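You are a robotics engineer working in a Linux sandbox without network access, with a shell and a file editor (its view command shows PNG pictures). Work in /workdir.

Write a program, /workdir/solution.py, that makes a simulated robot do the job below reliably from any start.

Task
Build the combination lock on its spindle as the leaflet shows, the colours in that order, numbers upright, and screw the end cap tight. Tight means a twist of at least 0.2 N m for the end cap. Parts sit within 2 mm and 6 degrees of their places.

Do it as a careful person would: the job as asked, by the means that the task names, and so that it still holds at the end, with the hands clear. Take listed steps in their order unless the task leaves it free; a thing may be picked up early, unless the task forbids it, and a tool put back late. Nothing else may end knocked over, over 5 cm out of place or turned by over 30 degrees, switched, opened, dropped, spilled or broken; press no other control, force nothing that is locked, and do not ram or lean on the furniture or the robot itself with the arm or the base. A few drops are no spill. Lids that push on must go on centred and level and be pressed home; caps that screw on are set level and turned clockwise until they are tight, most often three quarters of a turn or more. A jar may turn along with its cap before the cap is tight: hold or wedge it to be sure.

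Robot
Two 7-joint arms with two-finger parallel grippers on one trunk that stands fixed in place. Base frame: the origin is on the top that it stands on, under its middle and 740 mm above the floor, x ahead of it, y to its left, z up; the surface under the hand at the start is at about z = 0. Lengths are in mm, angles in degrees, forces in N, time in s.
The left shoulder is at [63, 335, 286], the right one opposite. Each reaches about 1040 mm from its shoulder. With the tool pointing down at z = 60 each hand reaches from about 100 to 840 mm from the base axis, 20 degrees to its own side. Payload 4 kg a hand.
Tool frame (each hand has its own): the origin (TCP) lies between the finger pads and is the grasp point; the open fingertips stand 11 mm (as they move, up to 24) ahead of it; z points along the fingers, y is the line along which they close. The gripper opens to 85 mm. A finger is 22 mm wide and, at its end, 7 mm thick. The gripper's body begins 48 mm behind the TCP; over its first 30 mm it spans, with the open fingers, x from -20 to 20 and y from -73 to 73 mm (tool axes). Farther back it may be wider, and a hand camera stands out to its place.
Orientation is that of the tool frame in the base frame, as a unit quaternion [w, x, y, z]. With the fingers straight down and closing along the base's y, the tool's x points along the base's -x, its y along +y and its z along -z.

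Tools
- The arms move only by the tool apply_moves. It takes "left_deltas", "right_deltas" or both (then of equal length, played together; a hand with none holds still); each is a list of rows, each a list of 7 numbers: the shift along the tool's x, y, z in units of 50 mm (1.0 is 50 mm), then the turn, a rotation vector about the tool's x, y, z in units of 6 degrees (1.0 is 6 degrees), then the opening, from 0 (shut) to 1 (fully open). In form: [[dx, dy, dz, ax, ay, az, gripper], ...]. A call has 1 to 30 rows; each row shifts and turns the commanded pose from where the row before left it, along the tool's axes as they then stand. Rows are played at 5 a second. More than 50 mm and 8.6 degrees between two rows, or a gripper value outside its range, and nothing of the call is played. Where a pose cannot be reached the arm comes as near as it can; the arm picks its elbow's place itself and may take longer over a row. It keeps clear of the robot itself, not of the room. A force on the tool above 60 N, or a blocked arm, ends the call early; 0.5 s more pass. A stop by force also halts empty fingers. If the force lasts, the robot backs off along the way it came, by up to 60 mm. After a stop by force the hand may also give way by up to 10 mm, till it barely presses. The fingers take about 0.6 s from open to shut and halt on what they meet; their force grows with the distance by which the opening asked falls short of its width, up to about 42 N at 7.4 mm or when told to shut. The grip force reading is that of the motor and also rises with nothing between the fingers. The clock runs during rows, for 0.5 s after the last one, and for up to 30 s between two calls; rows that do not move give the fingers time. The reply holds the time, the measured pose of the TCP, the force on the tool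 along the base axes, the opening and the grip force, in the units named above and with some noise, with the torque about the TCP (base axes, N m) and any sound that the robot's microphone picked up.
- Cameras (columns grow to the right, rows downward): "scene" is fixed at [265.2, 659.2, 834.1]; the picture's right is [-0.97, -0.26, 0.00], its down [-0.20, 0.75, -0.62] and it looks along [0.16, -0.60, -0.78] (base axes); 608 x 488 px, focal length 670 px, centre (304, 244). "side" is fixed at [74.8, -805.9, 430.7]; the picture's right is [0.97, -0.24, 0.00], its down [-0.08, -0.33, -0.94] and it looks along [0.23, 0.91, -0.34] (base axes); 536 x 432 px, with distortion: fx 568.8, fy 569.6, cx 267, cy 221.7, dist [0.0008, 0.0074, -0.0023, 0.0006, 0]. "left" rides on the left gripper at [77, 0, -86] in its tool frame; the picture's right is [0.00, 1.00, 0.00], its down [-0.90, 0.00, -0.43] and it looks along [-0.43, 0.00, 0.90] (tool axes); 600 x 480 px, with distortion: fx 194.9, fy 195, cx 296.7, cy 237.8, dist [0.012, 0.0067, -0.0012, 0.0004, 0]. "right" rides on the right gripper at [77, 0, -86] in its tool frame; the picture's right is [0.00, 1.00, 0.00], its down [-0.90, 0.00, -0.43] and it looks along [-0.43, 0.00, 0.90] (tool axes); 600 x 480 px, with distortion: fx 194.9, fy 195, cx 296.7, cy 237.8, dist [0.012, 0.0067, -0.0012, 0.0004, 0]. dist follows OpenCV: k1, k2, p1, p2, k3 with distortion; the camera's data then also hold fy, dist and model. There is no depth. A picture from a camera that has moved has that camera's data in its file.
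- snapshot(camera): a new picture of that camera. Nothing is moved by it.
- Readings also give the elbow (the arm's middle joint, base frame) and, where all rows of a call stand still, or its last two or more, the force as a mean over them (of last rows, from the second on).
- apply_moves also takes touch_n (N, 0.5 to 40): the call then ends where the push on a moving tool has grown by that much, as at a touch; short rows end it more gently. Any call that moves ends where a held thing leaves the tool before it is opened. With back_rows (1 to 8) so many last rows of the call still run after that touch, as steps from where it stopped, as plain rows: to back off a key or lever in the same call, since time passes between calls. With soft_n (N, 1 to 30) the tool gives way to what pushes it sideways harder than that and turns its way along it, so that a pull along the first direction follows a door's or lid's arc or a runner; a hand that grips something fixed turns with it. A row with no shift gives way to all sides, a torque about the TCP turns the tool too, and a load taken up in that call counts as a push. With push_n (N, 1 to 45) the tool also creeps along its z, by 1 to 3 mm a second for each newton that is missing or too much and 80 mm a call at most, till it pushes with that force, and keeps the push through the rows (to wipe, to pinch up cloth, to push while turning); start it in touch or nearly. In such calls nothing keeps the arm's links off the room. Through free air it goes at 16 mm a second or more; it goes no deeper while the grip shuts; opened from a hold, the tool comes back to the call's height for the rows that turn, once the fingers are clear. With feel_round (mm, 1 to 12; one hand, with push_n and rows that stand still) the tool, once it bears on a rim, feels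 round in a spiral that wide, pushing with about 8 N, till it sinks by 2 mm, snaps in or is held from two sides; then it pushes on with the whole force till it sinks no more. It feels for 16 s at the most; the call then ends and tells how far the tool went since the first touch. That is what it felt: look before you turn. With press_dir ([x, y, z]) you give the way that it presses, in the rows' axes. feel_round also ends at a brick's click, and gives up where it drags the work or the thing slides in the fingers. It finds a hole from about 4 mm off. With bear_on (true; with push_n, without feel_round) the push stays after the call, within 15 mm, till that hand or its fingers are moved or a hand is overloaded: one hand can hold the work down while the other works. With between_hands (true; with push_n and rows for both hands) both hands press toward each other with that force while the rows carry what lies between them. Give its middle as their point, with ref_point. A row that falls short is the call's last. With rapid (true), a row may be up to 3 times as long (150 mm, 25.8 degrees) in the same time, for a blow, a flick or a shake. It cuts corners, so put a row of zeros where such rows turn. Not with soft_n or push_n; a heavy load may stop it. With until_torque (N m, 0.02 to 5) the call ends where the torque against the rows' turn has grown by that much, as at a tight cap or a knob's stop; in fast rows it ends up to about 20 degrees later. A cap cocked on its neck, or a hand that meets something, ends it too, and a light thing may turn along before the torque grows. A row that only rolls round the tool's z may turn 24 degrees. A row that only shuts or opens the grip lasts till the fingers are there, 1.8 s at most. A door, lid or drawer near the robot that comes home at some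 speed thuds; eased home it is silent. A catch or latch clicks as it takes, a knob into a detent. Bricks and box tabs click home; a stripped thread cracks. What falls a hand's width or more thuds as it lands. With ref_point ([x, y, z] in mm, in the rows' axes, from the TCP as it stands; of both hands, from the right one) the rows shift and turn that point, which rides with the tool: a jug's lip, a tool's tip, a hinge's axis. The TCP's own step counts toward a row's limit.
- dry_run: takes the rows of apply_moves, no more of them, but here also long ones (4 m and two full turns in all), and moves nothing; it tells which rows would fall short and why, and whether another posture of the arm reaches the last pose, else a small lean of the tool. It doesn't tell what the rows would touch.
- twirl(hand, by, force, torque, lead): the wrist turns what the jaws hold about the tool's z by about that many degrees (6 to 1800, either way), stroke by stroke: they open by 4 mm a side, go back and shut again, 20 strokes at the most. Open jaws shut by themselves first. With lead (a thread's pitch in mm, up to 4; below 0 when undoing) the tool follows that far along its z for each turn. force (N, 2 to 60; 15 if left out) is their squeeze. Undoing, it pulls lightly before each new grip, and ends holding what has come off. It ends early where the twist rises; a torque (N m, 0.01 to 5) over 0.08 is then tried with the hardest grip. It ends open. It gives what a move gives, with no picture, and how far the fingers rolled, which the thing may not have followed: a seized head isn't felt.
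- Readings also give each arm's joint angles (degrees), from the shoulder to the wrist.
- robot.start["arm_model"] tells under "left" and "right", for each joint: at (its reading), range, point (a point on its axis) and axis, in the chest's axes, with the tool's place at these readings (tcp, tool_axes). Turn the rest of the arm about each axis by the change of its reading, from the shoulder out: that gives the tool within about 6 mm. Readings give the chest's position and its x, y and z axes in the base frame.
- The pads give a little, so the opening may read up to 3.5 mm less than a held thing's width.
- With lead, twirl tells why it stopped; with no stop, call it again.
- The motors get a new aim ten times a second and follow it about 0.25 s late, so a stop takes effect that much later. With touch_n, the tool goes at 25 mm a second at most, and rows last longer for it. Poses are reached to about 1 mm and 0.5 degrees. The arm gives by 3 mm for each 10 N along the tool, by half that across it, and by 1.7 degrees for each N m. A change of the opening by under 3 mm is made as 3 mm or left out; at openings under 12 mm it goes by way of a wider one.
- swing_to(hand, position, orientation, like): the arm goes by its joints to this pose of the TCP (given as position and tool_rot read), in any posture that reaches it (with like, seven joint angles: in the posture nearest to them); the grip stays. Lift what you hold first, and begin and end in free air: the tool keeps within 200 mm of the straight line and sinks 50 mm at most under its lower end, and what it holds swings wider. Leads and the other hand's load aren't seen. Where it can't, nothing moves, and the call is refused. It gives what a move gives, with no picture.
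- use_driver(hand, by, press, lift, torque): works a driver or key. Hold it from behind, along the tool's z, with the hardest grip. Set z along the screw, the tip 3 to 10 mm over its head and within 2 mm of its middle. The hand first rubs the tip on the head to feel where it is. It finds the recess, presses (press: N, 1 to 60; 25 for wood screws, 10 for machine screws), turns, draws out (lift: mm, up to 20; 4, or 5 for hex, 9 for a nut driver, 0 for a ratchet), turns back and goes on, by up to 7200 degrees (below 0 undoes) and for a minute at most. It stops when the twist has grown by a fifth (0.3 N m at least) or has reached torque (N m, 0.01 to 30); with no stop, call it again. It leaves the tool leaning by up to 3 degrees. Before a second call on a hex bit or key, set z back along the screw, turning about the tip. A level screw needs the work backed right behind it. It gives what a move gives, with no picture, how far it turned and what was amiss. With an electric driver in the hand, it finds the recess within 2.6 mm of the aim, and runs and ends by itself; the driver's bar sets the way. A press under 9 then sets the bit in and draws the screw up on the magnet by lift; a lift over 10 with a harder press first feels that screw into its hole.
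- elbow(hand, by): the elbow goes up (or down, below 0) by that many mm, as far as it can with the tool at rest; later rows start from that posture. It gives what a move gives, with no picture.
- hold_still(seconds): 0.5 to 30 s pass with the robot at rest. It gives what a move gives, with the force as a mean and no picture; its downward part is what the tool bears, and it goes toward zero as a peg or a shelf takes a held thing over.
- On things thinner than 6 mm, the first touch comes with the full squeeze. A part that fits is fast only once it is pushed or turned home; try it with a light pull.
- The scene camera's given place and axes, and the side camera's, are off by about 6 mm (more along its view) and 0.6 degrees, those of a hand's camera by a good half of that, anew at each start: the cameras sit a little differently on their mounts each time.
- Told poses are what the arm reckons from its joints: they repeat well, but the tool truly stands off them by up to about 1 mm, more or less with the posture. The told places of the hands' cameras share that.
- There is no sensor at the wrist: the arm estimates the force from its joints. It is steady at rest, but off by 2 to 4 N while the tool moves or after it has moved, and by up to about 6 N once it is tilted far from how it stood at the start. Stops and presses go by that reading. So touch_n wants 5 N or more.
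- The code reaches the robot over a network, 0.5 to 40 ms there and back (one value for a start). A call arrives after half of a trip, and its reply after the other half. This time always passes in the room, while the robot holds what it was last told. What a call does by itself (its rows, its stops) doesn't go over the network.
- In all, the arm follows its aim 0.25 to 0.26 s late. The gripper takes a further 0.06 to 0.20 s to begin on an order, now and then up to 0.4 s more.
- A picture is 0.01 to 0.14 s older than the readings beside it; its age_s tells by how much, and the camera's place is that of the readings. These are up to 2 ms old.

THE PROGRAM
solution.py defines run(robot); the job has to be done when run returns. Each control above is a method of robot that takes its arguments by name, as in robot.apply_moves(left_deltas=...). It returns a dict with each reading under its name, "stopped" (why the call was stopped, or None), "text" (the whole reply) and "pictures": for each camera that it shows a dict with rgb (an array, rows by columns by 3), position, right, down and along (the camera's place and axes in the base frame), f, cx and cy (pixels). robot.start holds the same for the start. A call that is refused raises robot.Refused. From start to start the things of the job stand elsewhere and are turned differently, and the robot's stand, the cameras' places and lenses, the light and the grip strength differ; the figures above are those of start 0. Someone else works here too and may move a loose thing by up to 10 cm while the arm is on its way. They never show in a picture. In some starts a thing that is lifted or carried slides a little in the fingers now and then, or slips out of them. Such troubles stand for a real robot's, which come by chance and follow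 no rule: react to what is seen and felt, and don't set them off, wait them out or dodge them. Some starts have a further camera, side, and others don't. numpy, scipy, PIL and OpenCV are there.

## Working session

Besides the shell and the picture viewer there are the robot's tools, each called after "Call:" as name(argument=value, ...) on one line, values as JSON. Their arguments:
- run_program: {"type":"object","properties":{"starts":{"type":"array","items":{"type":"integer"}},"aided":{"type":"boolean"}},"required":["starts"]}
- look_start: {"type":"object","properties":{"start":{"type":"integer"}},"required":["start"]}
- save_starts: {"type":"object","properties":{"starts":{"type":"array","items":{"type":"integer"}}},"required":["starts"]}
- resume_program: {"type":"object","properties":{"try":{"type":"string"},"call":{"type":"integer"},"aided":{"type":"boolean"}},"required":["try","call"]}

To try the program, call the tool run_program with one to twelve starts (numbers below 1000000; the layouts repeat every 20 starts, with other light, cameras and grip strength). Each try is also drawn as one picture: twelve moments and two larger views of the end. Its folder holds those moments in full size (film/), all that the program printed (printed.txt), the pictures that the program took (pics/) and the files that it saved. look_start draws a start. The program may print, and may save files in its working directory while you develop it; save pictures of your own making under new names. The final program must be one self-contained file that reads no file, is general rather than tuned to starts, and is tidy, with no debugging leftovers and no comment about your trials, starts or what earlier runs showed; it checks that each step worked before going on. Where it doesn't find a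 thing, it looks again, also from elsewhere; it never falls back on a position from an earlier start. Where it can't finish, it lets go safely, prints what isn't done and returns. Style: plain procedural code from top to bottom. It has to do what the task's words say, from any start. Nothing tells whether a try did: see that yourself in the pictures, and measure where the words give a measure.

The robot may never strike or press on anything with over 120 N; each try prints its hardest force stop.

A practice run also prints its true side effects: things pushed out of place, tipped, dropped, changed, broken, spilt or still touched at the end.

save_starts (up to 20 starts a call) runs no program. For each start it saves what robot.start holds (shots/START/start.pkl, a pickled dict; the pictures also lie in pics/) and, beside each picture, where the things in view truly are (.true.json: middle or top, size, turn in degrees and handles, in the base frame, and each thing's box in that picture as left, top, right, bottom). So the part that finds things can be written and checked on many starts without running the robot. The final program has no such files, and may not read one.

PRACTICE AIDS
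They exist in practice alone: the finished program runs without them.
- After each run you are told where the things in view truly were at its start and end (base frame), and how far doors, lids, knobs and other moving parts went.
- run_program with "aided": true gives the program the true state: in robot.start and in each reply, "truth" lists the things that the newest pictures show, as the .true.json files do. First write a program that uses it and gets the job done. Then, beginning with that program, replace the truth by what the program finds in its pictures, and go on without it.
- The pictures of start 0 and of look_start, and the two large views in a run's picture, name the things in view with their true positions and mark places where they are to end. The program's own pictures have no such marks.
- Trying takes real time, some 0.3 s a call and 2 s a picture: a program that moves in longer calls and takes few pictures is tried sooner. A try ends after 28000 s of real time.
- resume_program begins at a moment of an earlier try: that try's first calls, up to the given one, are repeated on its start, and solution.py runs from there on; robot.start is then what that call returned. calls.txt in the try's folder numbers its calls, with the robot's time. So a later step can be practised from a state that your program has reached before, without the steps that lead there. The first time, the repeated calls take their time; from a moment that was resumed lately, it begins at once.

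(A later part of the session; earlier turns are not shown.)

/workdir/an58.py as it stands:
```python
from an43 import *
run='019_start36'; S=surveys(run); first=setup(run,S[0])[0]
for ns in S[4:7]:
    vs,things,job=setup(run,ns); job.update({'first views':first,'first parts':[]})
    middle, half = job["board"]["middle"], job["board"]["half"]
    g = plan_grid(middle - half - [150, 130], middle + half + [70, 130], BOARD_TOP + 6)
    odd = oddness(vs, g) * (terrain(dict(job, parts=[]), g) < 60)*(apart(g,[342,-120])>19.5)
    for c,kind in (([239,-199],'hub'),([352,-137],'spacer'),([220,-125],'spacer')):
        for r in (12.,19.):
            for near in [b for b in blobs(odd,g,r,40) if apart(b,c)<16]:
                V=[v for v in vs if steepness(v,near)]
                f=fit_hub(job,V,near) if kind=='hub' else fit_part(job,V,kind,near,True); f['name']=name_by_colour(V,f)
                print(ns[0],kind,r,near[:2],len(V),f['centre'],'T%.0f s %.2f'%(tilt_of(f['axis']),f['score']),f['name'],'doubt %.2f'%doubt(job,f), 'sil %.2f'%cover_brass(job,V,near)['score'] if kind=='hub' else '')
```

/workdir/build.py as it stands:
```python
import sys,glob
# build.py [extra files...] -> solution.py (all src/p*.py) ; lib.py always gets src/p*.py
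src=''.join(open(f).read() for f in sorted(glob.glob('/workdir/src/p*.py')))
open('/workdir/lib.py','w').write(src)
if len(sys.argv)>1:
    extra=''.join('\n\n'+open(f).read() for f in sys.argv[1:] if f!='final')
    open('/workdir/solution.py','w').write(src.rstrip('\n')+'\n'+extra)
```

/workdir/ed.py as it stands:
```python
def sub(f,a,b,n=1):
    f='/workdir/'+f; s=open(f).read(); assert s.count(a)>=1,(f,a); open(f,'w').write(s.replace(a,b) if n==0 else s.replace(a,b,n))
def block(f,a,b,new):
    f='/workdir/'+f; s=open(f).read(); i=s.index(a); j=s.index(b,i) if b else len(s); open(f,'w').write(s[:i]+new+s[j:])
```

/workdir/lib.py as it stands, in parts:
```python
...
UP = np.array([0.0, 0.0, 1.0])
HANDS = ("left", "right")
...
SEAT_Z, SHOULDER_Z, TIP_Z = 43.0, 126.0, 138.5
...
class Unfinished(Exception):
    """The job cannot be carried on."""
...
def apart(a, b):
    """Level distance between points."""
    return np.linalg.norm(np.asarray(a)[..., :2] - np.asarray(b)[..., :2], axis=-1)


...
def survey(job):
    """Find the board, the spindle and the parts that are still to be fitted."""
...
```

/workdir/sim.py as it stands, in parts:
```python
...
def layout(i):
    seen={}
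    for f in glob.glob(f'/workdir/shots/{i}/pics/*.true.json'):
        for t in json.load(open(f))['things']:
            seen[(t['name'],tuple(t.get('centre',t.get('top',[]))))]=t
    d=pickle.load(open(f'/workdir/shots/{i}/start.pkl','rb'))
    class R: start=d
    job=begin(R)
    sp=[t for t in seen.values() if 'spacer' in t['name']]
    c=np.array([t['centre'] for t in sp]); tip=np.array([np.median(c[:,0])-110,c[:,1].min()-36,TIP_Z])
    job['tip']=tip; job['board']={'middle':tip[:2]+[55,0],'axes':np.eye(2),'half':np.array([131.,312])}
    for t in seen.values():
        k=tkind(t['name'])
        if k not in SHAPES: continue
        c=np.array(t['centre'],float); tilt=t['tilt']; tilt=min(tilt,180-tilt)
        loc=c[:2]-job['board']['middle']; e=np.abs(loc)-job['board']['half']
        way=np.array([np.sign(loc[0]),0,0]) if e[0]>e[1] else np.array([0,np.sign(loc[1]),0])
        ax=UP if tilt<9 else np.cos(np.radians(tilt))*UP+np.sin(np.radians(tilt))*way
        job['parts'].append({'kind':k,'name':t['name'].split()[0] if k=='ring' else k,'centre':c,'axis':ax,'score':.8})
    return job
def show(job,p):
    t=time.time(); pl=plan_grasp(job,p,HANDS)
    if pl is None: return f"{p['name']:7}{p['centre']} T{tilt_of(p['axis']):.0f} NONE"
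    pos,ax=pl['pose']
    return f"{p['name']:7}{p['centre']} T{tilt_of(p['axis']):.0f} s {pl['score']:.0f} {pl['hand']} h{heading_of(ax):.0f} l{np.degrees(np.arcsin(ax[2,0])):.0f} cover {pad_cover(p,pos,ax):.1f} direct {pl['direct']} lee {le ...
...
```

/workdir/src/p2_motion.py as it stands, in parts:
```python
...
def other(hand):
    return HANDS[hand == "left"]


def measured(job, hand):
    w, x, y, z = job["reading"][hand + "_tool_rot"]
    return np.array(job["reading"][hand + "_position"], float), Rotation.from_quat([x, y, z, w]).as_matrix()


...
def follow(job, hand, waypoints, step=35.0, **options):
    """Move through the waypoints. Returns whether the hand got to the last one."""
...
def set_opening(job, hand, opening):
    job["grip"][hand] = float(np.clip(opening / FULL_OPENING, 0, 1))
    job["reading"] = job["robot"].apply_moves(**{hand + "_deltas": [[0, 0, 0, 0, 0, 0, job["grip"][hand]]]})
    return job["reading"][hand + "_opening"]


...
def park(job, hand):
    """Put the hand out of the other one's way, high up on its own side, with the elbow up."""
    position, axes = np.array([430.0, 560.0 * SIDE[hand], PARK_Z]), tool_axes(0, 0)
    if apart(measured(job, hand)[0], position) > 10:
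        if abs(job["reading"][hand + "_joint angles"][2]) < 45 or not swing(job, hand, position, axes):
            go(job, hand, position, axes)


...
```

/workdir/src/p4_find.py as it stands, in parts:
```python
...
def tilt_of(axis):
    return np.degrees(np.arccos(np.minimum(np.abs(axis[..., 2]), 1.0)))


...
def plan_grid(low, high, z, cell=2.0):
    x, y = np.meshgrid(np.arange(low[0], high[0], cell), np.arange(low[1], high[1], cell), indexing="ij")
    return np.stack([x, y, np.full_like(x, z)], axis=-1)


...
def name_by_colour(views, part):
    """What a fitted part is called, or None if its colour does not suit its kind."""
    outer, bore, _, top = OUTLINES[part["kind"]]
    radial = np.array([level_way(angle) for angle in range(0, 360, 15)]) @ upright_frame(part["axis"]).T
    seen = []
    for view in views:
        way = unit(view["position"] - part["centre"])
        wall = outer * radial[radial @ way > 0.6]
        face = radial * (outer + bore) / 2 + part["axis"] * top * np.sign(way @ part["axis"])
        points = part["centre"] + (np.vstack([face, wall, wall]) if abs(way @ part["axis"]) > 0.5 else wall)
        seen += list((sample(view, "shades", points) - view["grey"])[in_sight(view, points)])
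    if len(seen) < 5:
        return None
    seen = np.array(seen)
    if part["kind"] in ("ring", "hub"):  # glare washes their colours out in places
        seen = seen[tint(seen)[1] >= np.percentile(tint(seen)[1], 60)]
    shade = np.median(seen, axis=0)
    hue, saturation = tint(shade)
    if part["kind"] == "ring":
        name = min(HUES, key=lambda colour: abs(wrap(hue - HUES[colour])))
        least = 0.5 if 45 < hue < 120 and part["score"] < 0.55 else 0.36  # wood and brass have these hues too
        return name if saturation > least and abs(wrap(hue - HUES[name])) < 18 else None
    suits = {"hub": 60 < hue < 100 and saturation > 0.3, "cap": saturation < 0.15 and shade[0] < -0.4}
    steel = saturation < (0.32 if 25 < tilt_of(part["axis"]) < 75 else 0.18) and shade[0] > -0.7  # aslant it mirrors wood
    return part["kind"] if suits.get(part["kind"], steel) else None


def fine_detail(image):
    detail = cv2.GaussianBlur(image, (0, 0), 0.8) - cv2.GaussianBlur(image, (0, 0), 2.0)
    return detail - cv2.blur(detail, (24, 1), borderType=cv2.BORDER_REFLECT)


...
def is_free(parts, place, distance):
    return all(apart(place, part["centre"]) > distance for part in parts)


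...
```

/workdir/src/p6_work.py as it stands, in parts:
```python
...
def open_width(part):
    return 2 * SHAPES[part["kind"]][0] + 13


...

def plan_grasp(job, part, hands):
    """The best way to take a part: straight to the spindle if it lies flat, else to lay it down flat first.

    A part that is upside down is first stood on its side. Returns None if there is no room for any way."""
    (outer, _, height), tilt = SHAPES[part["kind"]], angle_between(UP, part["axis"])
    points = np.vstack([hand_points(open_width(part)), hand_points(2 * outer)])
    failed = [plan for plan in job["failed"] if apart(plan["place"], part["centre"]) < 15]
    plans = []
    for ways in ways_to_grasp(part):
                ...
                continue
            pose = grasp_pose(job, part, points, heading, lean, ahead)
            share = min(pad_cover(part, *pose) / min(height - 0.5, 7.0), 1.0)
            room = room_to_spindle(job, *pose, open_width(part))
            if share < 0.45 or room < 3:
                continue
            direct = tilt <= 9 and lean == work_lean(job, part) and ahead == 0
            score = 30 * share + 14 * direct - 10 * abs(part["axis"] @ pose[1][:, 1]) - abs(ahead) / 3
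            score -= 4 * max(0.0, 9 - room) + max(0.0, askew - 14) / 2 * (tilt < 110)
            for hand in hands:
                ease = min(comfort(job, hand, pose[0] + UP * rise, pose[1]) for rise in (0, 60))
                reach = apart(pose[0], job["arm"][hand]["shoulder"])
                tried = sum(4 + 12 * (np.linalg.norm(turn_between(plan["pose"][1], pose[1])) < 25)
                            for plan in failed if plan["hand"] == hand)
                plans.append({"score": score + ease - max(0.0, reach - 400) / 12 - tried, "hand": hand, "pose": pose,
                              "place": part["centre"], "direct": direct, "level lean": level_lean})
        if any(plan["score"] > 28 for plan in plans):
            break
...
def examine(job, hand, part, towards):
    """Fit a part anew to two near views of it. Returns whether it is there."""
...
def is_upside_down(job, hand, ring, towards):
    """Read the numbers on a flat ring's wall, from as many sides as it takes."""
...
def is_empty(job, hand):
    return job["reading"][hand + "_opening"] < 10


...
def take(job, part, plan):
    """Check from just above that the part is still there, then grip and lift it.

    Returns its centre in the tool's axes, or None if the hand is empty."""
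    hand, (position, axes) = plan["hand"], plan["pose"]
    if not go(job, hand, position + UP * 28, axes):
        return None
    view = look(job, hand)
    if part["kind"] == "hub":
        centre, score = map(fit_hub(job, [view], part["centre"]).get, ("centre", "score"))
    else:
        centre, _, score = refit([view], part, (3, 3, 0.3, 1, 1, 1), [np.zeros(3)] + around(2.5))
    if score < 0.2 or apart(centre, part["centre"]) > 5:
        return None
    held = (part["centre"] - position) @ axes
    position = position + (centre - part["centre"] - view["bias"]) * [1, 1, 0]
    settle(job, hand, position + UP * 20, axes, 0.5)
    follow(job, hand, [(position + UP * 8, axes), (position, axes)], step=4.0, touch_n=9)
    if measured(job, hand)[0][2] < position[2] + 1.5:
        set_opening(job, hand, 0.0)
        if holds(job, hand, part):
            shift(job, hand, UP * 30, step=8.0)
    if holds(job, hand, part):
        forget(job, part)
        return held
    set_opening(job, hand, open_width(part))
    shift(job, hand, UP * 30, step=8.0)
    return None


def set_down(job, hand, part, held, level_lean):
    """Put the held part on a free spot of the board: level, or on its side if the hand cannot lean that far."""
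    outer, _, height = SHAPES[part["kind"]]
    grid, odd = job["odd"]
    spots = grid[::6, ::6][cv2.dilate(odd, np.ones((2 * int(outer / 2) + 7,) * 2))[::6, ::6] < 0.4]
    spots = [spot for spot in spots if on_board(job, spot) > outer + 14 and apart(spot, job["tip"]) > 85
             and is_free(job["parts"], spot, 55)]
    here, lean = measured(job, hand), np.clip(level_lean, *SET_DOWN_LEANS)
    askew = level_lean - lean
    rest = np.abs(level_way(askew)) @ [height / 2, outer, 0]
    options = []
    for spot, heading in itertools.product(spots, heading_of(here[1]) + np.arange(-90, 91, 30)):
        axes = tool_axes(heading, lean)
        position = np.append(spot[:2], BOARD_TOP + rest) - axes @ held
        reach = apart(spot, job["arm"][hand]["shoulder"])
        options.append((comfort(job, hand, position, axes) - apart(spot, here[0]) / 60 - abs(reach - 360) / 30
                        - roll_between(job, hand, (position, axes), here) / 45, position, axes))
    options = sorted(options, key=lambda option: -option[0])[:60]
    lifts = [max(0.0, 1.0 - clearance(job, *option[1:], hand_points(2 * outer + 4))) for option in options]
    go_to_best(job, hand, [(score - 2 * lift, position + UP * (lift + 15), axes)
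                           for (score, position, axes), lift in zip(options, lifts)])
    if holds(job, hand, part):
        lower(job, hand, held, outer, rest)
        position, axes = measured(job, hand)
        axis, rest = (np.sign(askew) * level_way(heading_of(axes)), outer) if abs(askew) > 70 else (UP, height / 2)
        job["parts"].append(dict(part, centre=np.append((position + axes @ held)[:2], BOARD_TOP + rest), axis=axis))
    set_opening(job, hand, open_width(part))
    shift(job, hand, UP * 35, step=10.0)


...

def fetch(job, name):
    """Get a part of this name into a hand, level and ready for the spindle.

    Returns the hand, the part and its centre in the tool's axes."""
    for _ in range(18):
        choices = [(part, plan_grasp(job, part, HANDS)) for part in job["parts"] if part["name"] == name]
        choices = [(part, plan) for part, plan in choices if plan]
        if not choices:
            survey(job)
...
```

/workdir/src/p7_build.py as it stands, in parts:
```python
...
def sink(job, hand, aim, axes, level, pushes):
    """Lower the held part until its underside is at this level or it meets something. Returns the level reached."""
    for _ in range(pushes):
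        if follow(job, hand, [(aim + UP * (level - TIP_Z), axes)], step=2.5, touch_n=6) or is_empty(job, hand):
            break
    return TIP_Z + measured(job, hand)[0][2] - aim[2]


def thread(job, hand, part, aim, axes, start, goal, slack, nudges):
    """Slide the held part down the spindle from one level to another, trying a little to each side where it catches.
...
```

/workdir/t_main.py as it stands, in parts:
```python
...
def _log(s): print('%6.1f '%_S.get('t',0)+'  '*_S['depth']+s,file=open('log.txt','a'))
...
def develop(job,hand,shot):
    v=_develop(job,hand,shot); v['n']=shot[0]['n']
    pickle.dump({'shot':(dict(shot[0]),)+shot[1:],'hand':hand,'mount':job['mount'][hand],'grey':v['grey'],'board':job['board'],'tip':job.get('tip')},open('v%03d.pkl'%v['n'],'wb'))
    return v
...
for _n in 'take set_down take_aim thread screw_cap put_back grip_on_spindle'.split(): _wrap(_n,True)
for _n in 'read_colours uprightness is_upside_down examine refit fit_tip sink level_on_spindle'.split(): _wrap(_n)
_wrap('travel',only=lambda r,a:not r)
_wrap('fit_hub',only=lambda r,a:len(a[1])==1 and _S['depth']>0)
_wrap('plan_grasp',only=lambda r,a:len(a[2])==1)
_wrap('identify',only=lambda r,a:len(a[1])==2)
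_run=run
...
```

```bash
cd /workdir; cat > e1.py <<'E'
from ed import *
F='src/p4_find.py'
block(F,'''    suits = {"hub"''','def fine_detail','''    in_glare = shade[0] > -0.1 and saturation <= 0.3 and part["score"] > 0.5
    aslant = 25 < tilt_of(part["axis"]) < 75  # then steel mirrors the wood
    steel = saturation < (0.32 if aslant else 0.18) and shade[0] > -0.7
    suits = {"hub": (60 < hue < 100 and saturation > 0.3) or in_glare, "cap": saturation < 0.15 and shade[0] < -0.4}
    return part["kind"] if suits.get(part["kind"], steel) else None


''')
G='src/p6_work.py'
sub(G,'''    if score < 0.2 or apart(centre, part["centre"]) > 5:
        return None
''','''    matched = score > 0.4 or (score > 0.22 and name_by_colour([view], dict(part, centre=centre)) == part["name"])
    if not matched or apart(centre, part["centre"]) > 5:
        return None
''')
sub(G,'''def plan_grasp(''','''def clutter(job, part, position, axes):
    """How much of the ground below the open fingertips is taken up by pegs and other things."""
    grid, odd = job["odd"]
    tips = np.array(list(itertools.product((-10, 0, 10), (-7, -2, 2, 7), (22,))), float)
    tips[:, 1] += np.sign(tips[:, 1]) * open_width(part) / 2
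    cells = np.round(((position + tips @ axes.T)[:, :2] - grid[0, 0, :2]) / 2).astype(int)
    return np.mean(odd[tuple(np.clip(cells, 0, np.array(odd.shape) - 1).T)] > 0.45)


def plan_grasp(''')
sub(G,'''            score -= 4 * max(0.0, 9 - room) + max(0.0, askew - 14) / 2 * (tilt < 110)
''','''            score -= 4 * max(0.0, 9 - room) + max(0.0, askew - 14) / 2 * (tilt < 110) + 12 * clutter(job, part, *pose)
''')
block(G,'def fetch',None,'''def choose(job, name):
    """The part of this name that is best taken next, or else a part that is in its way, and how to take it."""
    named = [part for part in job["parts"] if part["name"] == name]
    near = [part for part in job["parts"] if part["name"] != name and not is_free(named, part["centre"], 48)]
    for parts in (named, near):
        plans = [(part, plan_grasp(job, part, HANDS)) for part in parts]
        plans = [(part, plan) for part, plan in plans if plan]
        if plans:
            return max(plans, key=lambda choice: choice[1]["score"] + 60 * min(choice[0]["score"], 0.55))
    return None, None


def fetch(job, name):
    """Get a part of this name into a hand, level and ready for the spindle.

    Returns the hand, the part and its centre in the tool's axes."""
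    for _ in range(24):
        part, plan = choose(job, name)
        if part is None:
            if not any(known["name"] == name for known in job["parts"]):
                job["refuted"] = job["refuted"][1:]
            survey(job)
            continue
        hand = plan["hand"]
        park(job, other(hand))
        set_opening(job, hand, open_width(part))
        part["attempts"] = part.get("attempts", 0) + 1
        if part["attempts"] > 5 or not examine(job, hand, part, plan["pose"]):
            job["refuted"].append(part)
            survey(job)
            continue
        best = plan_grasp(job, part, [hand])
        direct = best and best["direct"] and part["name"] == name
        if direct and part["kind"] == "ring" and is_upside_down(job, hand, part, best["pose"]):
            part["axis"] = -UP
            continue
        held = take(job, part, best) if best and best["score"] > min(plan["score"] - 15, 10) else None
        if held is None:
            job["failed"].append(best or plan)
        elif direct:
            return hand, part, held
        else:
            set_down(job, hand, part, held, best["level lean"])
    raise Unfinished(f"the {name} could not be found or picked up")
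''')
sub(G,'''BOARD_TOP + rest), axis=axis))''','''BOARD_TOP + rest), axis=axis,
                                 attempts=0))''')
H='src/p7_build.py'
sub(H,'''    for _ in range(pushes):
        if follow(job, hand, [(aim + UP * (level - TIP_Z), axes)], step=2.5, touch_n=6) or is_empty(job, hand):
            break
    return TIP_Z + measured(job, hand)[0][2] - aim[2]
''','''    for _ in range(pushes):
        now = TIP_Z + measured(job, hand)[0][2] - aim[2]
        levels = [z for z in SHOULDER_Z + np.arange(2.0, -4.0, -1.0) if level < z < now] + [level]  # gently past it
        if follow(job, hand, [(aim + UP * (z - TIP_Z), axes) for z in levels], step=2.5, touch_n=6) or is_empty(job, hand):
            break
    return TIP_Z + measured(job, hand)[0][2] - aim[2]
''')
sub('sim.py',"    job['tip']=tip;","    job['odd']=(plan_grid((0,0),(10,10),0),np.zeros((5,5))); job['tip']=tip;")
E
python3 e1.py; python3 build.py; python3 an58.py | grep hub; cat t_flip.py; cat > an59.py <<'E'
from sim import *
job=layout(16); np.set_printoptions(precision=0,suppress=True)
job['stack top']=101
job['parts'].append({'kind':'spacer','name':'spacer','centre':np.array([352,-137.5,23]),'axis':np.array([.36,-.63,.69]),'score':.5})
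job['parts']=[p for p in job['parts'] if p['kind']!='spacer' or p['centre'][2]>22]
print(show(job,job['parts'][-1])); print(show(job,next(p for p in job['parts'] if p['kind']=='cap')))
E
python3 an59.py
```

```text
123 hub 12.0 [ 239.71 -198.28] 3 [ 239.93 -199.94   15.01] T0 s 0.64 hub doubt 0.00 sil 0.02
123 hub 19.0 [ 229.71 -196.28] 4 [ 238.71 -200.28   15.  ] T0 s 0.04 hub doubt 0.25 sil 0.04
151 hub 12.0 [ 241.71 -198.28] 3 [ 240.27 -200.12   14.91] T0 s 0.68 hub doubt 0.00 sil 0.20
151 hub 19.0 [ 229.71 -196.28] 3 [ 238.71 -199.28   15.  ] T0 s 0.07 None doubt 0.25 sil 0.07
161 hub 12.0 [ 239.71 -198.28] 3 [ 239.98 -200.05   14.94] T0 s 0.66 hub doubt 0.00 sil 0.13
161 hub 19.0 [ 229.71 -196.28] 4 [ 238.71 -199.28   15.  ] T0 s 0.08 None doubt 0.25 sil 0.08
def run(robot):
    job = begin(_R(robot))
    job["to fit"] = [name for name, _ in stack_of(HUES)] + ["cap"]
    survey(job)
    for name in ('red','cap','collar'):
        _log('==== '+name)
        for p in job['parts']:
            if p['name']==name: p['axis']=-UP
        try:
            hand,part,held=fetch(job,name)
        except Unfinished as e:
            _log(str(e)); continue
        set_down(job,hand,part,held,work_lean(job,part))
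        if name!='red':
            part=job['parts'][-1]; sights=[UP]
            for style in ('above','above','wall','wall'):
                v=look_closely(job,hand,part['centre'],sights,measured(job,hand),style); sights.append(v['position']-part['centre'])
                _log('FLIPVIEW %d %s %s'%(v['n'],name,part['centre']))
spacer [ 352. -138.   23.] T46 s 42 right h-60 l-40 cover 3.0 direct False lee 26 room 17 ll 6 t 0.2
cap    [ 342. -119.   19.] T0 NONE
```

```bash
cd /workdir; cat > t_drop.py <<'E'
# practice only: lets go of parts on the way, to try out the recovery
_D={'rows':None,'rng':None,'armed':False}
_take_aim,_fit2,_screw=take_aim,fit,screw_cap
def fit(job,name,seat):
    _D['armed']=True; return _fit2(job,name,seat)
def screw_cap(job):
    _D['armed']=True; return _screw(job)
def take_aim(job,hand,part,held):
    if _D['rng'] is None: _D['rng']=np.random.default_rng(int(job['robot'].start['pictures']['left']['rgb'].sum())%100000)
    if _D['armed'] and _D['rng'].random()<(1.0 if part['kind']=='cap' else 0.6): _D['rows']=int(_D['rng'].integers(3,12)); _D['w']=open_width(part)/85
    _D['armed']=False
    try: return _take_aim(job,hand,part,held)
    finally: _D['rows']=None
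_rows=rows_through
_follow=follow
def follow(job,hand,waypoints,step=35.0,**o):
    if _D['rows'] is None: return _follow(job,hand,waypoints,step,**o)
    rows=_rows(measured(job,hand),waypoints,job['grip'][hand],step,8.0)
    if len(rows)<=_D['rows']:
        _D['rows']-=len(rows); return _follow(job,hand,waypoints,step,**o)
    k=_D['rows']; _D['rows']=None; rows=rows[:k+3]
    for r in rows[k:]: r[6]=_D['w']
    job['robot'].apply_moves(**{hand+'_deltas':rows[:30]})
    set_opening(job,hand,0.0); job['reading']=dict(job['reading'],stopped='dropped'); _log('!! DROPPED at %s'%measured(job,hand)[0])
    return False
E
sed -i "s/_wrap('identify',only=lambda r,a:len(a\[1\])==2)/_wrap('identify',only=lambda r,a:len(a[1])==2 and isinstance(a[3],list))/; s/_wrap('fit_hub',only=lambda r,a:len(a\[1\])==1 and _S\['depth'\]>0)/_wrap('fit_hub',only=lambda r,a:len(a[1])==1 and a[1][0]['position'][2]<250)/; s/for _n in 'read_colours uprightness is_upside_down examine refit fit_tip sink level_on_spindle'.split(): _wrap(_n)/for _n in 'read_colours uprightness is_upside_down examine fit_tip sink level_on_spindle'.split(): _wrap(_n)\n_wrap('refit',only=lambda r,a:len(a[0])==1 and len(a[3])>1 and a[2][0]<5 and a[0][0]['opening']<80)/" t_main.py; sed -i "s/'tip':job.get('tip')}/'tip':job.get('tip'),'stack':v.get('stack')}/" t_main.py; python3 build.py t_main.py t_drop.py; python3 -c "import ast;ast.parse(open('solution.py').read())"; df -h /workdir | tail -1
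```

```text
/dev/vda        252G  6.9G   75G   9% /
```

Call:
run_program(starts=[36,37,22,29], aided=true)

```text
start 36: the program ran to its end; ended at 3560 s after 2713 calls; force stops 1, the hardest at 60 N; side effects: none; picture: runs/020_start36/film.png
truly, at the start (base frame, mm): code hub middle [239.0, -199.0, 15.0], turned -164.0 degrees; blue number ring middle [327.0, -317.0, 15.0], turned -90.0 degrees; spacer ring middle [395.0, 110.0, 19.0], turned -90.0 degrees; code hub middle [302.0, -37.0, 15.0], turned -16.0 degrees; yellow number ring middle [372.0, -401.0, 15.0], turned -121.0 degrees; spacer ring middle [395.0, 42.0, 19.0], turned -90.0 degrees; code hub middle [450.0, 98.0, 15.0], turned 152.0 degrees; red number ring middle [255.0, -245.0, 15.0], turned -90.0 degrees; spacer ring middle [395.0, -26.0, 19.0], turned -90.0 degrees; code hub middle [211.0, 66.0, 15.0], turned 161.0 degrees; green number ring middle [202.0, -121.0, 12.0], turned -177.0 degrees; spacer ring middle [395.0, -94.0, 19.0], turned -90.0 degrees; code hub middle [217.0, 142.0, 15.0], turned 137.0 degrees; orange number ring middle [205.0, -380.0, 13.0], turned -6.0 degrees; reset collar middle [445.0, -165.0, 15.0], turned 142.0 degrees; end cap middle [342.0, -119.0, 19.0], turned 49.0 degrees
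truly, at the end (base frame, mm): code hub middle [285.0, -130.0, 96.0], turned -149.0 degrees; blue number ring middle [284.0, -132.0, 49.0], turned -168.0 degrees; spacer ring middle [285.0, -131.0, 57.0], turned -168.0 degrees; code hub middle [284.0, -131.0, 49.0], turned 150.0 degrees; yellow number ring middle [285.0, -132.0, 64.0], turned -71.0 degrees; spacer ring middle [285.0, -131.0, 72.0], turned -166.0 degrees; code hub middle [285.0, -131.0, 64.0], turned 60.0 degrees; red number ring middle [285.0, -132.0, 80.0], turned -28.0 degrees; spacer ring middle [285.0, -131.0, 88.0], turned -22.0 degrees; code hub middle [285.0, -130.0, 80.0], turned 52.0 degrees; green number ring middle [286.0, -130.0, 95.0], turned -7.0 degrees; spacer ring middle [372.0, -147.0, 23.0], turned -97.0 degrees; code hub middle [339.0, 98.0, 15.0], turned -78.0 degrees; orange number ring middle [204.0, -380.0, 13.0], turned -6.0 degrees; reset collar middle [445.0, -165.0, 15.0], turned 142.0 degrees; end cap middle [388.0, -139.0, 19.0], turned 11.0 degrees
Not done: the spacer could not be found or picked up. Still to fit: spacer, hub, orange, collar, cap.
sim 3559.8 cpu 3602 pics 379 calls 2713

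start 37: the program ran to its end; ended at 2941 s after 2361 calls; force stops 0; side effects: none; picture: runs/020_start37/film.png
truly, at the start (base frame, mm): code hub middle [195.0, -182.0, 6.0], turned -13.0 degrees; blue number ring middle [211.0, -264.0, 15.0], turned -141.0 degrees; spacer ring middle [395.0, 109.0, 19.0], turned -90.0 degrees; code hub middle [246.0, 71.0, 15.0], turned 14.0 degrees; yellow number ring middle [207.0, -375.0, 14.0], turned -139.0 degrees; spacer ring middle [395.0, 41.0, 19.0], turned -90.0 degrees; code hub middle [477.0, 134.0, 11.0], turned -133.0 degrees; red number ring middle [301.0, -379.0, 15.0], turned -8.0 degrees; spacer ring middle [395.0, -27.0, 19.0], turned -90.0 degrees; code hub middle [314.0, 192.0, 6.0], turned 133.0 degrees; green number ring middle [196.0, -20.0, 11.0], turned -83.0 degrees; spacer ring middle [395.0, -95.0, 19.0], turned -90.0 degrees; code hub middle [213.0, 162.0, 15.0], turned -101.0 degrees; orange number ring middle [378.0, -393.0, 15.0], turned 27.0 degrees; reset collar middle [337.0, 73.0, 15.0], turned -164.0 degrees; end cap middle [452.0, -244.0, 19.0], turned 49.0 degrees
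truly, at the end (base frame, mm): code hub middle [286.0, -131.0, 96.0], turned -60.0 degrees; blue number ring middle [286.0, -131.0, 49.0], turned -140.0 degrees; spacer ring middle [286.0, -130.0, 88.0], turned -49.0 degrees; code hub middle [286.0, -131.0, 49.0], turned -25.0 degrees; yellow number ring middle [287.0, -130.0, 65.0], turned -99.0 degrees; spacer ring middle [285.0, -130.0, 104.0], turned 141.0 degrees; code hub middle [285.0, -130.0, 111.0], turned 137.0 degrees; red number ring middle [286.0, -129.0, 80.0], turned 165.0 degrees; spacer ring middle [286.0, -131.0, 72.0], turned -85.0 degrees; code hub middle [286.0, -130.0, 80.0], turned 130.0 degrees; green number ring middle [286.0, -131.0, 96.0], turned -37.0 degrees; spacer ring middle [286.0, -131.0, 57.0], turned -51.0 degrees; code hub middle [286.0, -130.0, 65.0], turned -140.0 degrees; orange number ring middle [286.0, -130.0, 111.0], turned 171.0 degrees; reset collar middle [285.0, -130.0, 123.0], turned 152.0 degrees; end cap middle [285.0, -129.0, 138.0], turned 95.0 degrees
sim 2940.8 cpu 567 pics 320 calls 2361

start 22: the program ran to its end; ended at 2192 s after 1692 calls; force stops 0; side effects: none; picture: runs/020_start22/film.png
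truly, at the start (base frame, mm): code hub middle [204.0, -63.0, 12.0], turned -23.0 degrees; blue number ring middle [278.0, -380.0, 15.0], turned -115.0 degrees; spacer ring middle [395.0, 159.0, 19.0], turned -90.0 degrees; code hub middle [359.0, 217.0, 15.0], turned 171.0 degrees; yellow number ring middle [340.0, -341.0, 15.0], turned 108.0 degrees; spacer ring middle [395.0, 91.0, 19.0], turned -90.0 degrees; code hub middle [218.0, 189.0, 15.0], turned 0.0 degrees; red number ring middle [260.0, 52.0, 15.0], turned -170.0 degrees; spacer ring middle [395.0, 23.0, 19.0], turned -90.0 degrees; code hub middle [310.0, 61.0, 15.0], turned -170.0 degrees; green number ring middle [226.0, -169.0, 15.0], turned 83.0 degrees; spacer ring middle [395.0, -45.0, 19.0], turned -90.0 degrees; code hub middle [484.0, 160.0, 11.0], turned 56.0 degrees; orange number ring middle [198.0, -287.0, 11.0], turned 51.0 degrees; reset collar middle [426.0, -292.0, 15.0], turned -19.0 degrees; end cap middle [467.0, 12.0, 19.0], turned 167.0 degrees
truly, at the end (base frame, mm): code hub middle [286.0, -80.0, 96.0], turned -29.0 degrees; blue number ring middle [287.0, -81.0, 49.0], turned 3.0 degrees; spacer ring middle [286.0, -80.0, 104.0], turned -59.0 degrees; code hub middle [285.0, -80.0, 65.0], turned 119.0 degrees; yellow number ring middle [285.0, -80.0, 65.0], turned 145.0 degrees; spacer ring middle [285.0, -80.0, 57.0], turned -175.0 degrees; code hub middle [286.0, -80.0, 80.0], turned 23.0 degrees; red number ring middle [286.0, -80.0, 80.0], turned -12.0 degrees; spacer ring middle [285.0, -81.0, 88.0], turned -118.0 degrees; code hub middle [285.0, -80.0, 49.0], turned 156.0 degrees; green number ring middle [286.0, -79.0, 96.0], turned 66.0 degrees; spacer ring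 middle [286.0, -81.0, 73.0], turned -52.0 degrees; code hub middle [285.0, -80.0, 111.0], turned -79.0 degrees; orange number ring middle [286.0, -79.0, 111.0], turned 84.0 degrees; reset collar middle [286.0, -79.0, 123.0], turned 51.0 degrees; end cap middle [285.0, -80.0, 138.0], turned 61.0 degrees
sim 2192.1 cpu 546 pics 240 calls 1692

start 29: the program ran to its end; ended at 1887 s after 1138 calls; force stops 0; side effects: none; picture: runs/020_start29/film.png
truly, at the start (base frame, mm): code hub middle [186.0, 286.0, 15.0], turned 78.0 degrees; blue number ring middle [169.0, -6.0, 15.0], turned 62.0 degrees; spacer ring middle [345.0, 259.0, 19.0], turned -90.0 degrees; code hub middle [181.0, 100.0, 15.0], turned 103.0 degrees; yellow number ring middle [158.0, -241.0, 15.0], turned 50.0 degrees; spacer ring middle [345.0, 191.0, 19.0], turned -90.0 degrees; code hub middle [282.0, 285.0, 15.0], turned -78.0 degrees; red number ring middle [207.0, -166.0, 15.0], turned 113.0 degrees; spacer ring middle [345.0, 123.0, 19.0], turned -90.0 degrees; code hub middle [393.0, 309.0, 15.0], turned -169.0 degrees; green number ring middle [335.0, -242.0, 15.0], turned -166.0 degrees; spacer ring middle [345.0, 55.0, 19.0], turned -90.0 degrees; code hub middle [343.0, 308.0, 15.0], turned 74.0 degrees; orange number ring middle [272.0, -213.0, 15.0], turned 169.0 degrees; reset collar middle [423.0, 4.0, 13.0], turned 58.0 degrees; end cap middle [429.0, 218.0, 15.0], turned -3.0 degrees
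truly, at the end (base frame, mm): code hub middle [186.0, 286.0, 15.0], turned 78.0 degrees; blue number ring middle [41.0, -55.0, 6.0], turned -39.0 degrees; spacer ring middle [345.0, 259.0, 19.0], turned -90.0 degrees; code hub middle [347.0, 97.0, 20.0], turned -122.0 degrees; yellow number ring middle [158.0, -241.0, 15.0], turned 50.0 degrees; spacer ring middle [345.0, 191.0, 19.0], turned -90.0 degrees; code hub middle [282.0, 285.0, 15.0], turned -78.0 degrees; red number ring middle [207.0, -166.0, 15.0], turned 113.0 degrees; spacer ring middle [345.0, 124.0, 19.0], turned -90.0 degrees; code hub middle [235.0, 21.0, 49.0], turned 151.0 degrees; green number ring middle [335.0, -242.0, 15.0], turned -166.0 degrees; spacer ring middle [346.0, 55.0, 19.0], turned -91.0 degrees; code hub middle [343.0, 308.0, 15.0], turned 74.0 degrees; orange number ring middle [272.0, -213.0, 15.0], turned 169.0 degrees; reset collar middle [423.0, 4.0, 13.0], turned 58.0 degrees; end cap middle [429.0, 218.0, 15.0], turned -3.0 degrees
Not done: the blue could not be found or picked up. Still to fit: blue, spacer, hub, yellow, spacer, hub, red, spacer, hub, green, spacer, hub, orange, collar, cap.
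sim 1887.5 cpu 4021 pics 229 calls 1138
```

```bash
cd /workdir; cat > lg2.sh <<'E'
#!/bin/bash
# drops and recoveries
for d in "$@"; do echo "##### $d"; grep -E '====|DROPPED|left the tool|TRUTH|survey|> set_down|examine.*False|< take = None|plan_grasp.*None|Traceback|Error|60 N|above' $d/log.txt | sed -E 's/stopped in row [0-9]+ \((left|right) hand\): //; s/apply_moves //; s/ \(call [0-9]+\)//; s/\(\[[^)]*\) = /= /; s/; the commanded[^|]*//; s/ +/ /g; s/ (number )?ring//; s/\.0([],])/\1/g' | cut -c1-${W:-95}; done
E
chmod +x lg2.sh; ./lg2.sh runs/020_start36 | awk '$1>1900 || NR==1' | head -90
```

```text
##### runs/020_start36
1903.2 > set_down left <green [ 201.9 -121.2 11.8] tilt 21 s 0.68> [-4. -0. 16.5] 20.51
1906.7 !! call 1518 left: the held thing left the tool| [328.9 0. 174.6] F [-0.9, -0.1, 0.1] op
1911.1 survey
1914.1 TRUTH new green [319, -10, 18] tilt 9
1992.8 > set_down right <green [318.5 -9.6 17.7] tilt 9 s 0.51> [ 0. -0. 16.5] 9.03
2020.5 TRUTH new green [348, 42, 15] tilt 0
2039.6 !! DROPPED at [331.8 -52.2 191.4]
2041.4 survey
2045.8 TRUTH new green [331, -79, 15] tilt 180
2167.2 > set_down right <green [332.2 -78.3 15.2] tilt 180 s 0.75> [ 8.57 0. 22.43] 140.00
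2189.8 TRUTH new green [293, 70, 27] tilt 90
2201.8 > set_down right <green [292.3 70.9 26.5] tilt 87 s 0.49> [ 4.62 -0. 18.73] 63.38
2216.2 TRUTH new green [295, 66, 15] tilt 0
2252.7 ==== spacer
2269.6 > set_down right <cap [ 342.1 -118.8 18.6] tilt 0 s 0.45> [-6.96 0. 19.85] 33.00
2278.0 survey
2281.7 TRUTH new spacer [373, -147, 23] tilt 55
2281.7 TRUTH new end cap [388, -139, 19] tilt 0
2359.8 examine right <spacer [ 372.7 -147.8 24.1] tilt 57 s 0.43> = False
2359.8 survey
2445.4 examine right <spacer [ 468.1 -197.1 13.9] tilt 57 s 0.42> = False
2445.4 survey
2535.0 examine right <spacer [ 453.5 -432.3 17.8] tilt 53 s 0.33> = False
2535.0 survey
2631.7 examine right <spacer [ 462.3 -492.1 13. ] tilt 50 s 0.34> = False
2631.7 survey
2725.3 < take = None
2749.0 < take = None
2794.1 < take = None
2828.9 < take = None
2869.7 < take = None
2879.3 survey
2970.5 examine right <spacer [ 411.7 -491.7 12.9] tilt 47 s 0.27> = False
2970.5 survey
3068.8 < take = None
3096.9 < take = None
3116.8 < take = None
3162.6 < take = None
3204.0 < take = None
3215.1 survey
3302.5 < take = None
3332.9 < take = None
3366.9 < take = None
3387.4 examine left <spacer [492.2 -40.4 14.9] tilt 68 s 0.63> = False
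3387.4 survey
3479.2 examine right <spacer [ 394.1 -491.2 13.3] tilt 47 s 0.33> = False
3479.2 survey
```

```bash
cd /workdir; ./lg2.sh runs/020_start29 | head -30; for r in 36 37 22; do ./lg2.sh runs/020_start$r | awk '$1<1900 || "'$r'"!="36"' | grep -E '#####|TRUTH|False|None|left the' | tr '\n' ';' | sed -E 's/TRUTH new //g; s/code //g; s/; [0-9.]+/;/g'; echo; done
```

```text
##### runs/020_start29
 0.0 survey
 80.8 ==== hub
 121.7 !! DROPPED at [250.5 26.4 195. ]
 123.5 survey
 128.4 TRUTH new code hub [347, 97, 20] tilt 36
 231.1 ==== blue
 261.3 !! DROPPED at [189. -5.1 192. ]
 263.1 survey
 271.1 TRUTH new blue [41, -55, 6] tilt 180
 303.4 survey
 367.0 survey
 431.5 survey
 498.9 survey
 562.4 survey
 624.0 survey
 690.8 survey
 754.8 survey
 817.5 survey
 883.6 survey
 946.9 survey
1010.6 survey
1077.8 survey
1141.6 survey
1205.0 survey
1272.7 survey
1335.5 survey
1397.2 survey
1463.1 survey
1526.9 survey
##### runs/020_start36; hub [272, -26, 15] tilt 180; blue [358, -224, 15] tilt 180; blue [290, 68, 26] tilt 90; blue [292, 64, 15] tilt 0; hub [281, 105, 15] tilt 0; hub [372, -191, 15] tilt 0; spacer [331, -139, 21] tilt 41; hub [392, -214, 15] tilt 180;1055.6 red [262, -227, 18] tilt 9;1155.6 red [366, -188, 15] tilt 0;1214.6 spacer [337, -49, 11] tilt 180;1307.3 !! call 1008 right: the held thing left the tool| [337.5 -47.1 35.9] F [2.1, 0.4, 1.7] o;1309.7 < take = None;1312.9 spacer [327, -47, 11] tilt 180;1328.5 < take = None;1359.3 < take = None;1389.4 !! call 1087 right: the held thing left the tool| [326. -47. 48.] F [1.5, 0.8, -1] open ;1391.8 < take = None;1421.5 < take = None;1649.2 spacer [396, -136, 11] tilt 180;1667.1 < take = None;1689.6 < take = None;1761.7 hub [336, 79, 19] tilt 90;1837.3 !! call 1462 left: the held thing left the tool| [333.5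 70. 68.9] F [-2.2, 0.6, -0.2] op;1839.9 < take = None;1848.8 hub [339, 98, 15] tilt 0;
##### runs/020_start37; spacer [351, -16, 11] tilt 0; yellow [407, -342, 15] tilt 0; spacer [359, -72, 11] tilt 0; !! call 453 right: the held thing left the tool| [357.7 -71.1 36.1] F [0.5, -0.2, 2.1] o; < take = None; !! call 469 right: the held thing left the tool| [351.6 -15. 36.3] F [0, 0, 2.9] open 0.; < take = None; !! call 486 right: the held thing left the tool| [367.1 -68.4 36. ] F [-0.5, 0.9, 2.4] o; < take = None; spacer [367, -58, 11] tilt 0; hub [335, 152, 15] tilt 180; red [424, -353, 15] tilt 0; red [371, -217, 15] tilt 180;1036.5 red [436, -89, 27] tilt 90;1065.2 hub [477, 134, 11] tilt 45;1065.2 red [434, -88, 15] tilt 0;1138.5 spacer [324, -62, 11] tilt 0;1230.6 < take = None;1248.2 !! call 989 right: the held thing left the tool| [317.5 -57.8 43.9] F [0.8, 0.2, 1.3] op;1250.6 < take = None;1265.8 spacer [307, -61, 11] tilt 0;1282.0 < take = None;1284.5 spacer [312, -71, 11] tilt 0;1293.9 !! call 1036 left: the held thing left the tool| [346.7 -18.8 46. ] F [0.4, -1.3, -0.6] ;1296.3 < take = None;1327.5 < take = None;1417.2 hub [373, 151, 15] tilt 0;1439.5 hub [338, 100, 20] tilt 90;1521.4 hub [138, -213, 6] tilt 0;1530.1 examine left <hub [ 196.5 -182.4 5.8] tilt 0 s 0.58> = False;1682.2 green [350, 7, 15] tilt 0;1843.6 < take = None;1882.9 < take = None;1941.0 spacer [291, 127, 11] tilt 0;1952.6 < take = None;1980.9 !! call 1603 right: the held thing left the tool| [292.5 132.9 46.2] F [0.5, 0.3, 1.5] o;1983.3 < take = None;2010.5 < take = None;2049.0 spacer [274, 93, 13] tilt 9;2134.8 < take = None;2162.0 < take = None;2192.4 < take = None;2209.1 spacer [289, 86, 11] tilt 0;2253.5 < take = None;2275.7 < take = None;2311.3 < take = None;2333.7 hub [321, 103, 15] tilt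 180;2335.3 examine left <hub [338. 99.9 19.5] tilt 90 s 0.83> = False;2477.4 orange [332, -357, 15] tilt 180;2594.2 orange [434, -353, 26] tilt 90;2626.9 orange [434, -354, 15] tilt 0;2752.7 end cap [378, -212, 19] tilt 0;
##### runs/020_start22; blue [423, -351, 15] tilt 0; blue [365, -148, 15] tilt 0; spacer [345, 21, 11] tilt 0; red [353, 38, 17] tilt 172; hub [290, 9, 15] tilt 0; hub [350, -57, 15] tilt 0;1026.3 green [258, -160, 15] tilt 0;1150.8 green [349, 106, 15] tilt 0;1280.2 spacer [267, -14, 11] tilt 0;1354.7 < take = None;1389.2 !! call 1080 left: the held thing left the tool| [268.1 -14. 36.1] F [-0.3, -0.2, 1.2] o;1391.8 < take = None;1438.5 < take = None;1482.9 < take = None;1602.2 spacer [362, -146, 11] tilt 0;1666.3 < take = None;1730.2 hub [317, 46, 15] tilt 180;1805.3 orange [401, -207, 15] tilt 0;1919.9 end cap [339, 34, 19] tilt 180;2016.9 end cap [434, 10, 25] tilt 90;2046.4 end cap [436, 12, 19] tilt 0;
```

```bash
cd /workdir && ls && wc -l src/* && cat build.py
```

```text
T.pkl
__pycache__
an1.py
an10.py
an11.py
an12.py
an13.py
an14.py
an15.py
an16.py
an17.py
an18.py
an19.py
an2.py
an20.py
an21.py
an22.py
an23.py
an24.py
an25.py
an26.py
an27.py
an28.py
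an29.py
an3.py
an30.py
an31.py
an32.py
an33.py
an34.py
an35.py
an36.py
an37.py
an38.py
an39.py
an4.py
an40.py
an41.py
an42.py
an43.py
an44.py
an45.py
an46.py
an47.py
an48.py
an49.py
an5.py
an50.py
an51.py
an52.py
an53.py
an54.py
an55.py
an56.py
an57.py
an58.py
an59.py
an6.py
an7.py
an8.py
an9.py
avg.pkl
build.py
crops.py
data.py
dev.py
digits.txt
e1.py
ed.py
hubs.pkl
lg.sh
lg2.sh
lib.py
m1.py
m2.py
mont.py
mounts.pkl
mounts_ref.pkl
o0
o1
part_motion.py
pics
runs
shots
show.py
sim.py
solution.py
src
src_014
src_018
src_019
start0
t_collect.py
t_drop.py
t_flip.py
t_main.py
t_walls.py
tab.py
v
vw.py
walls.pkl
  123 src/p1_head.py
  269 src/p2_motion.py
  195 src/p3_vision.py
  372 src/p4_find.py
  117 src/p5_look.py
  258 src/p6_work.py
  203 src/p7_build.py
 1537 total
import sys,glob
# build.py [extra files...] -> solution.py (all src/p*.py) ; lib.py always gets src/p*.py
src=''.join(open(f).read() for f in sorted(glob.glob('/workdir/src/p*.py')))
open('/workdir/lib.py','w').write(src)
if len(sys.argv)>1:
    extra=''.join('\n\n'+open(f).read() for f in sys.argv[1:] if f!='final')
    open('/workdir/solution.py','w').write(src.rstrip('\n')+'\n'+extra)
```

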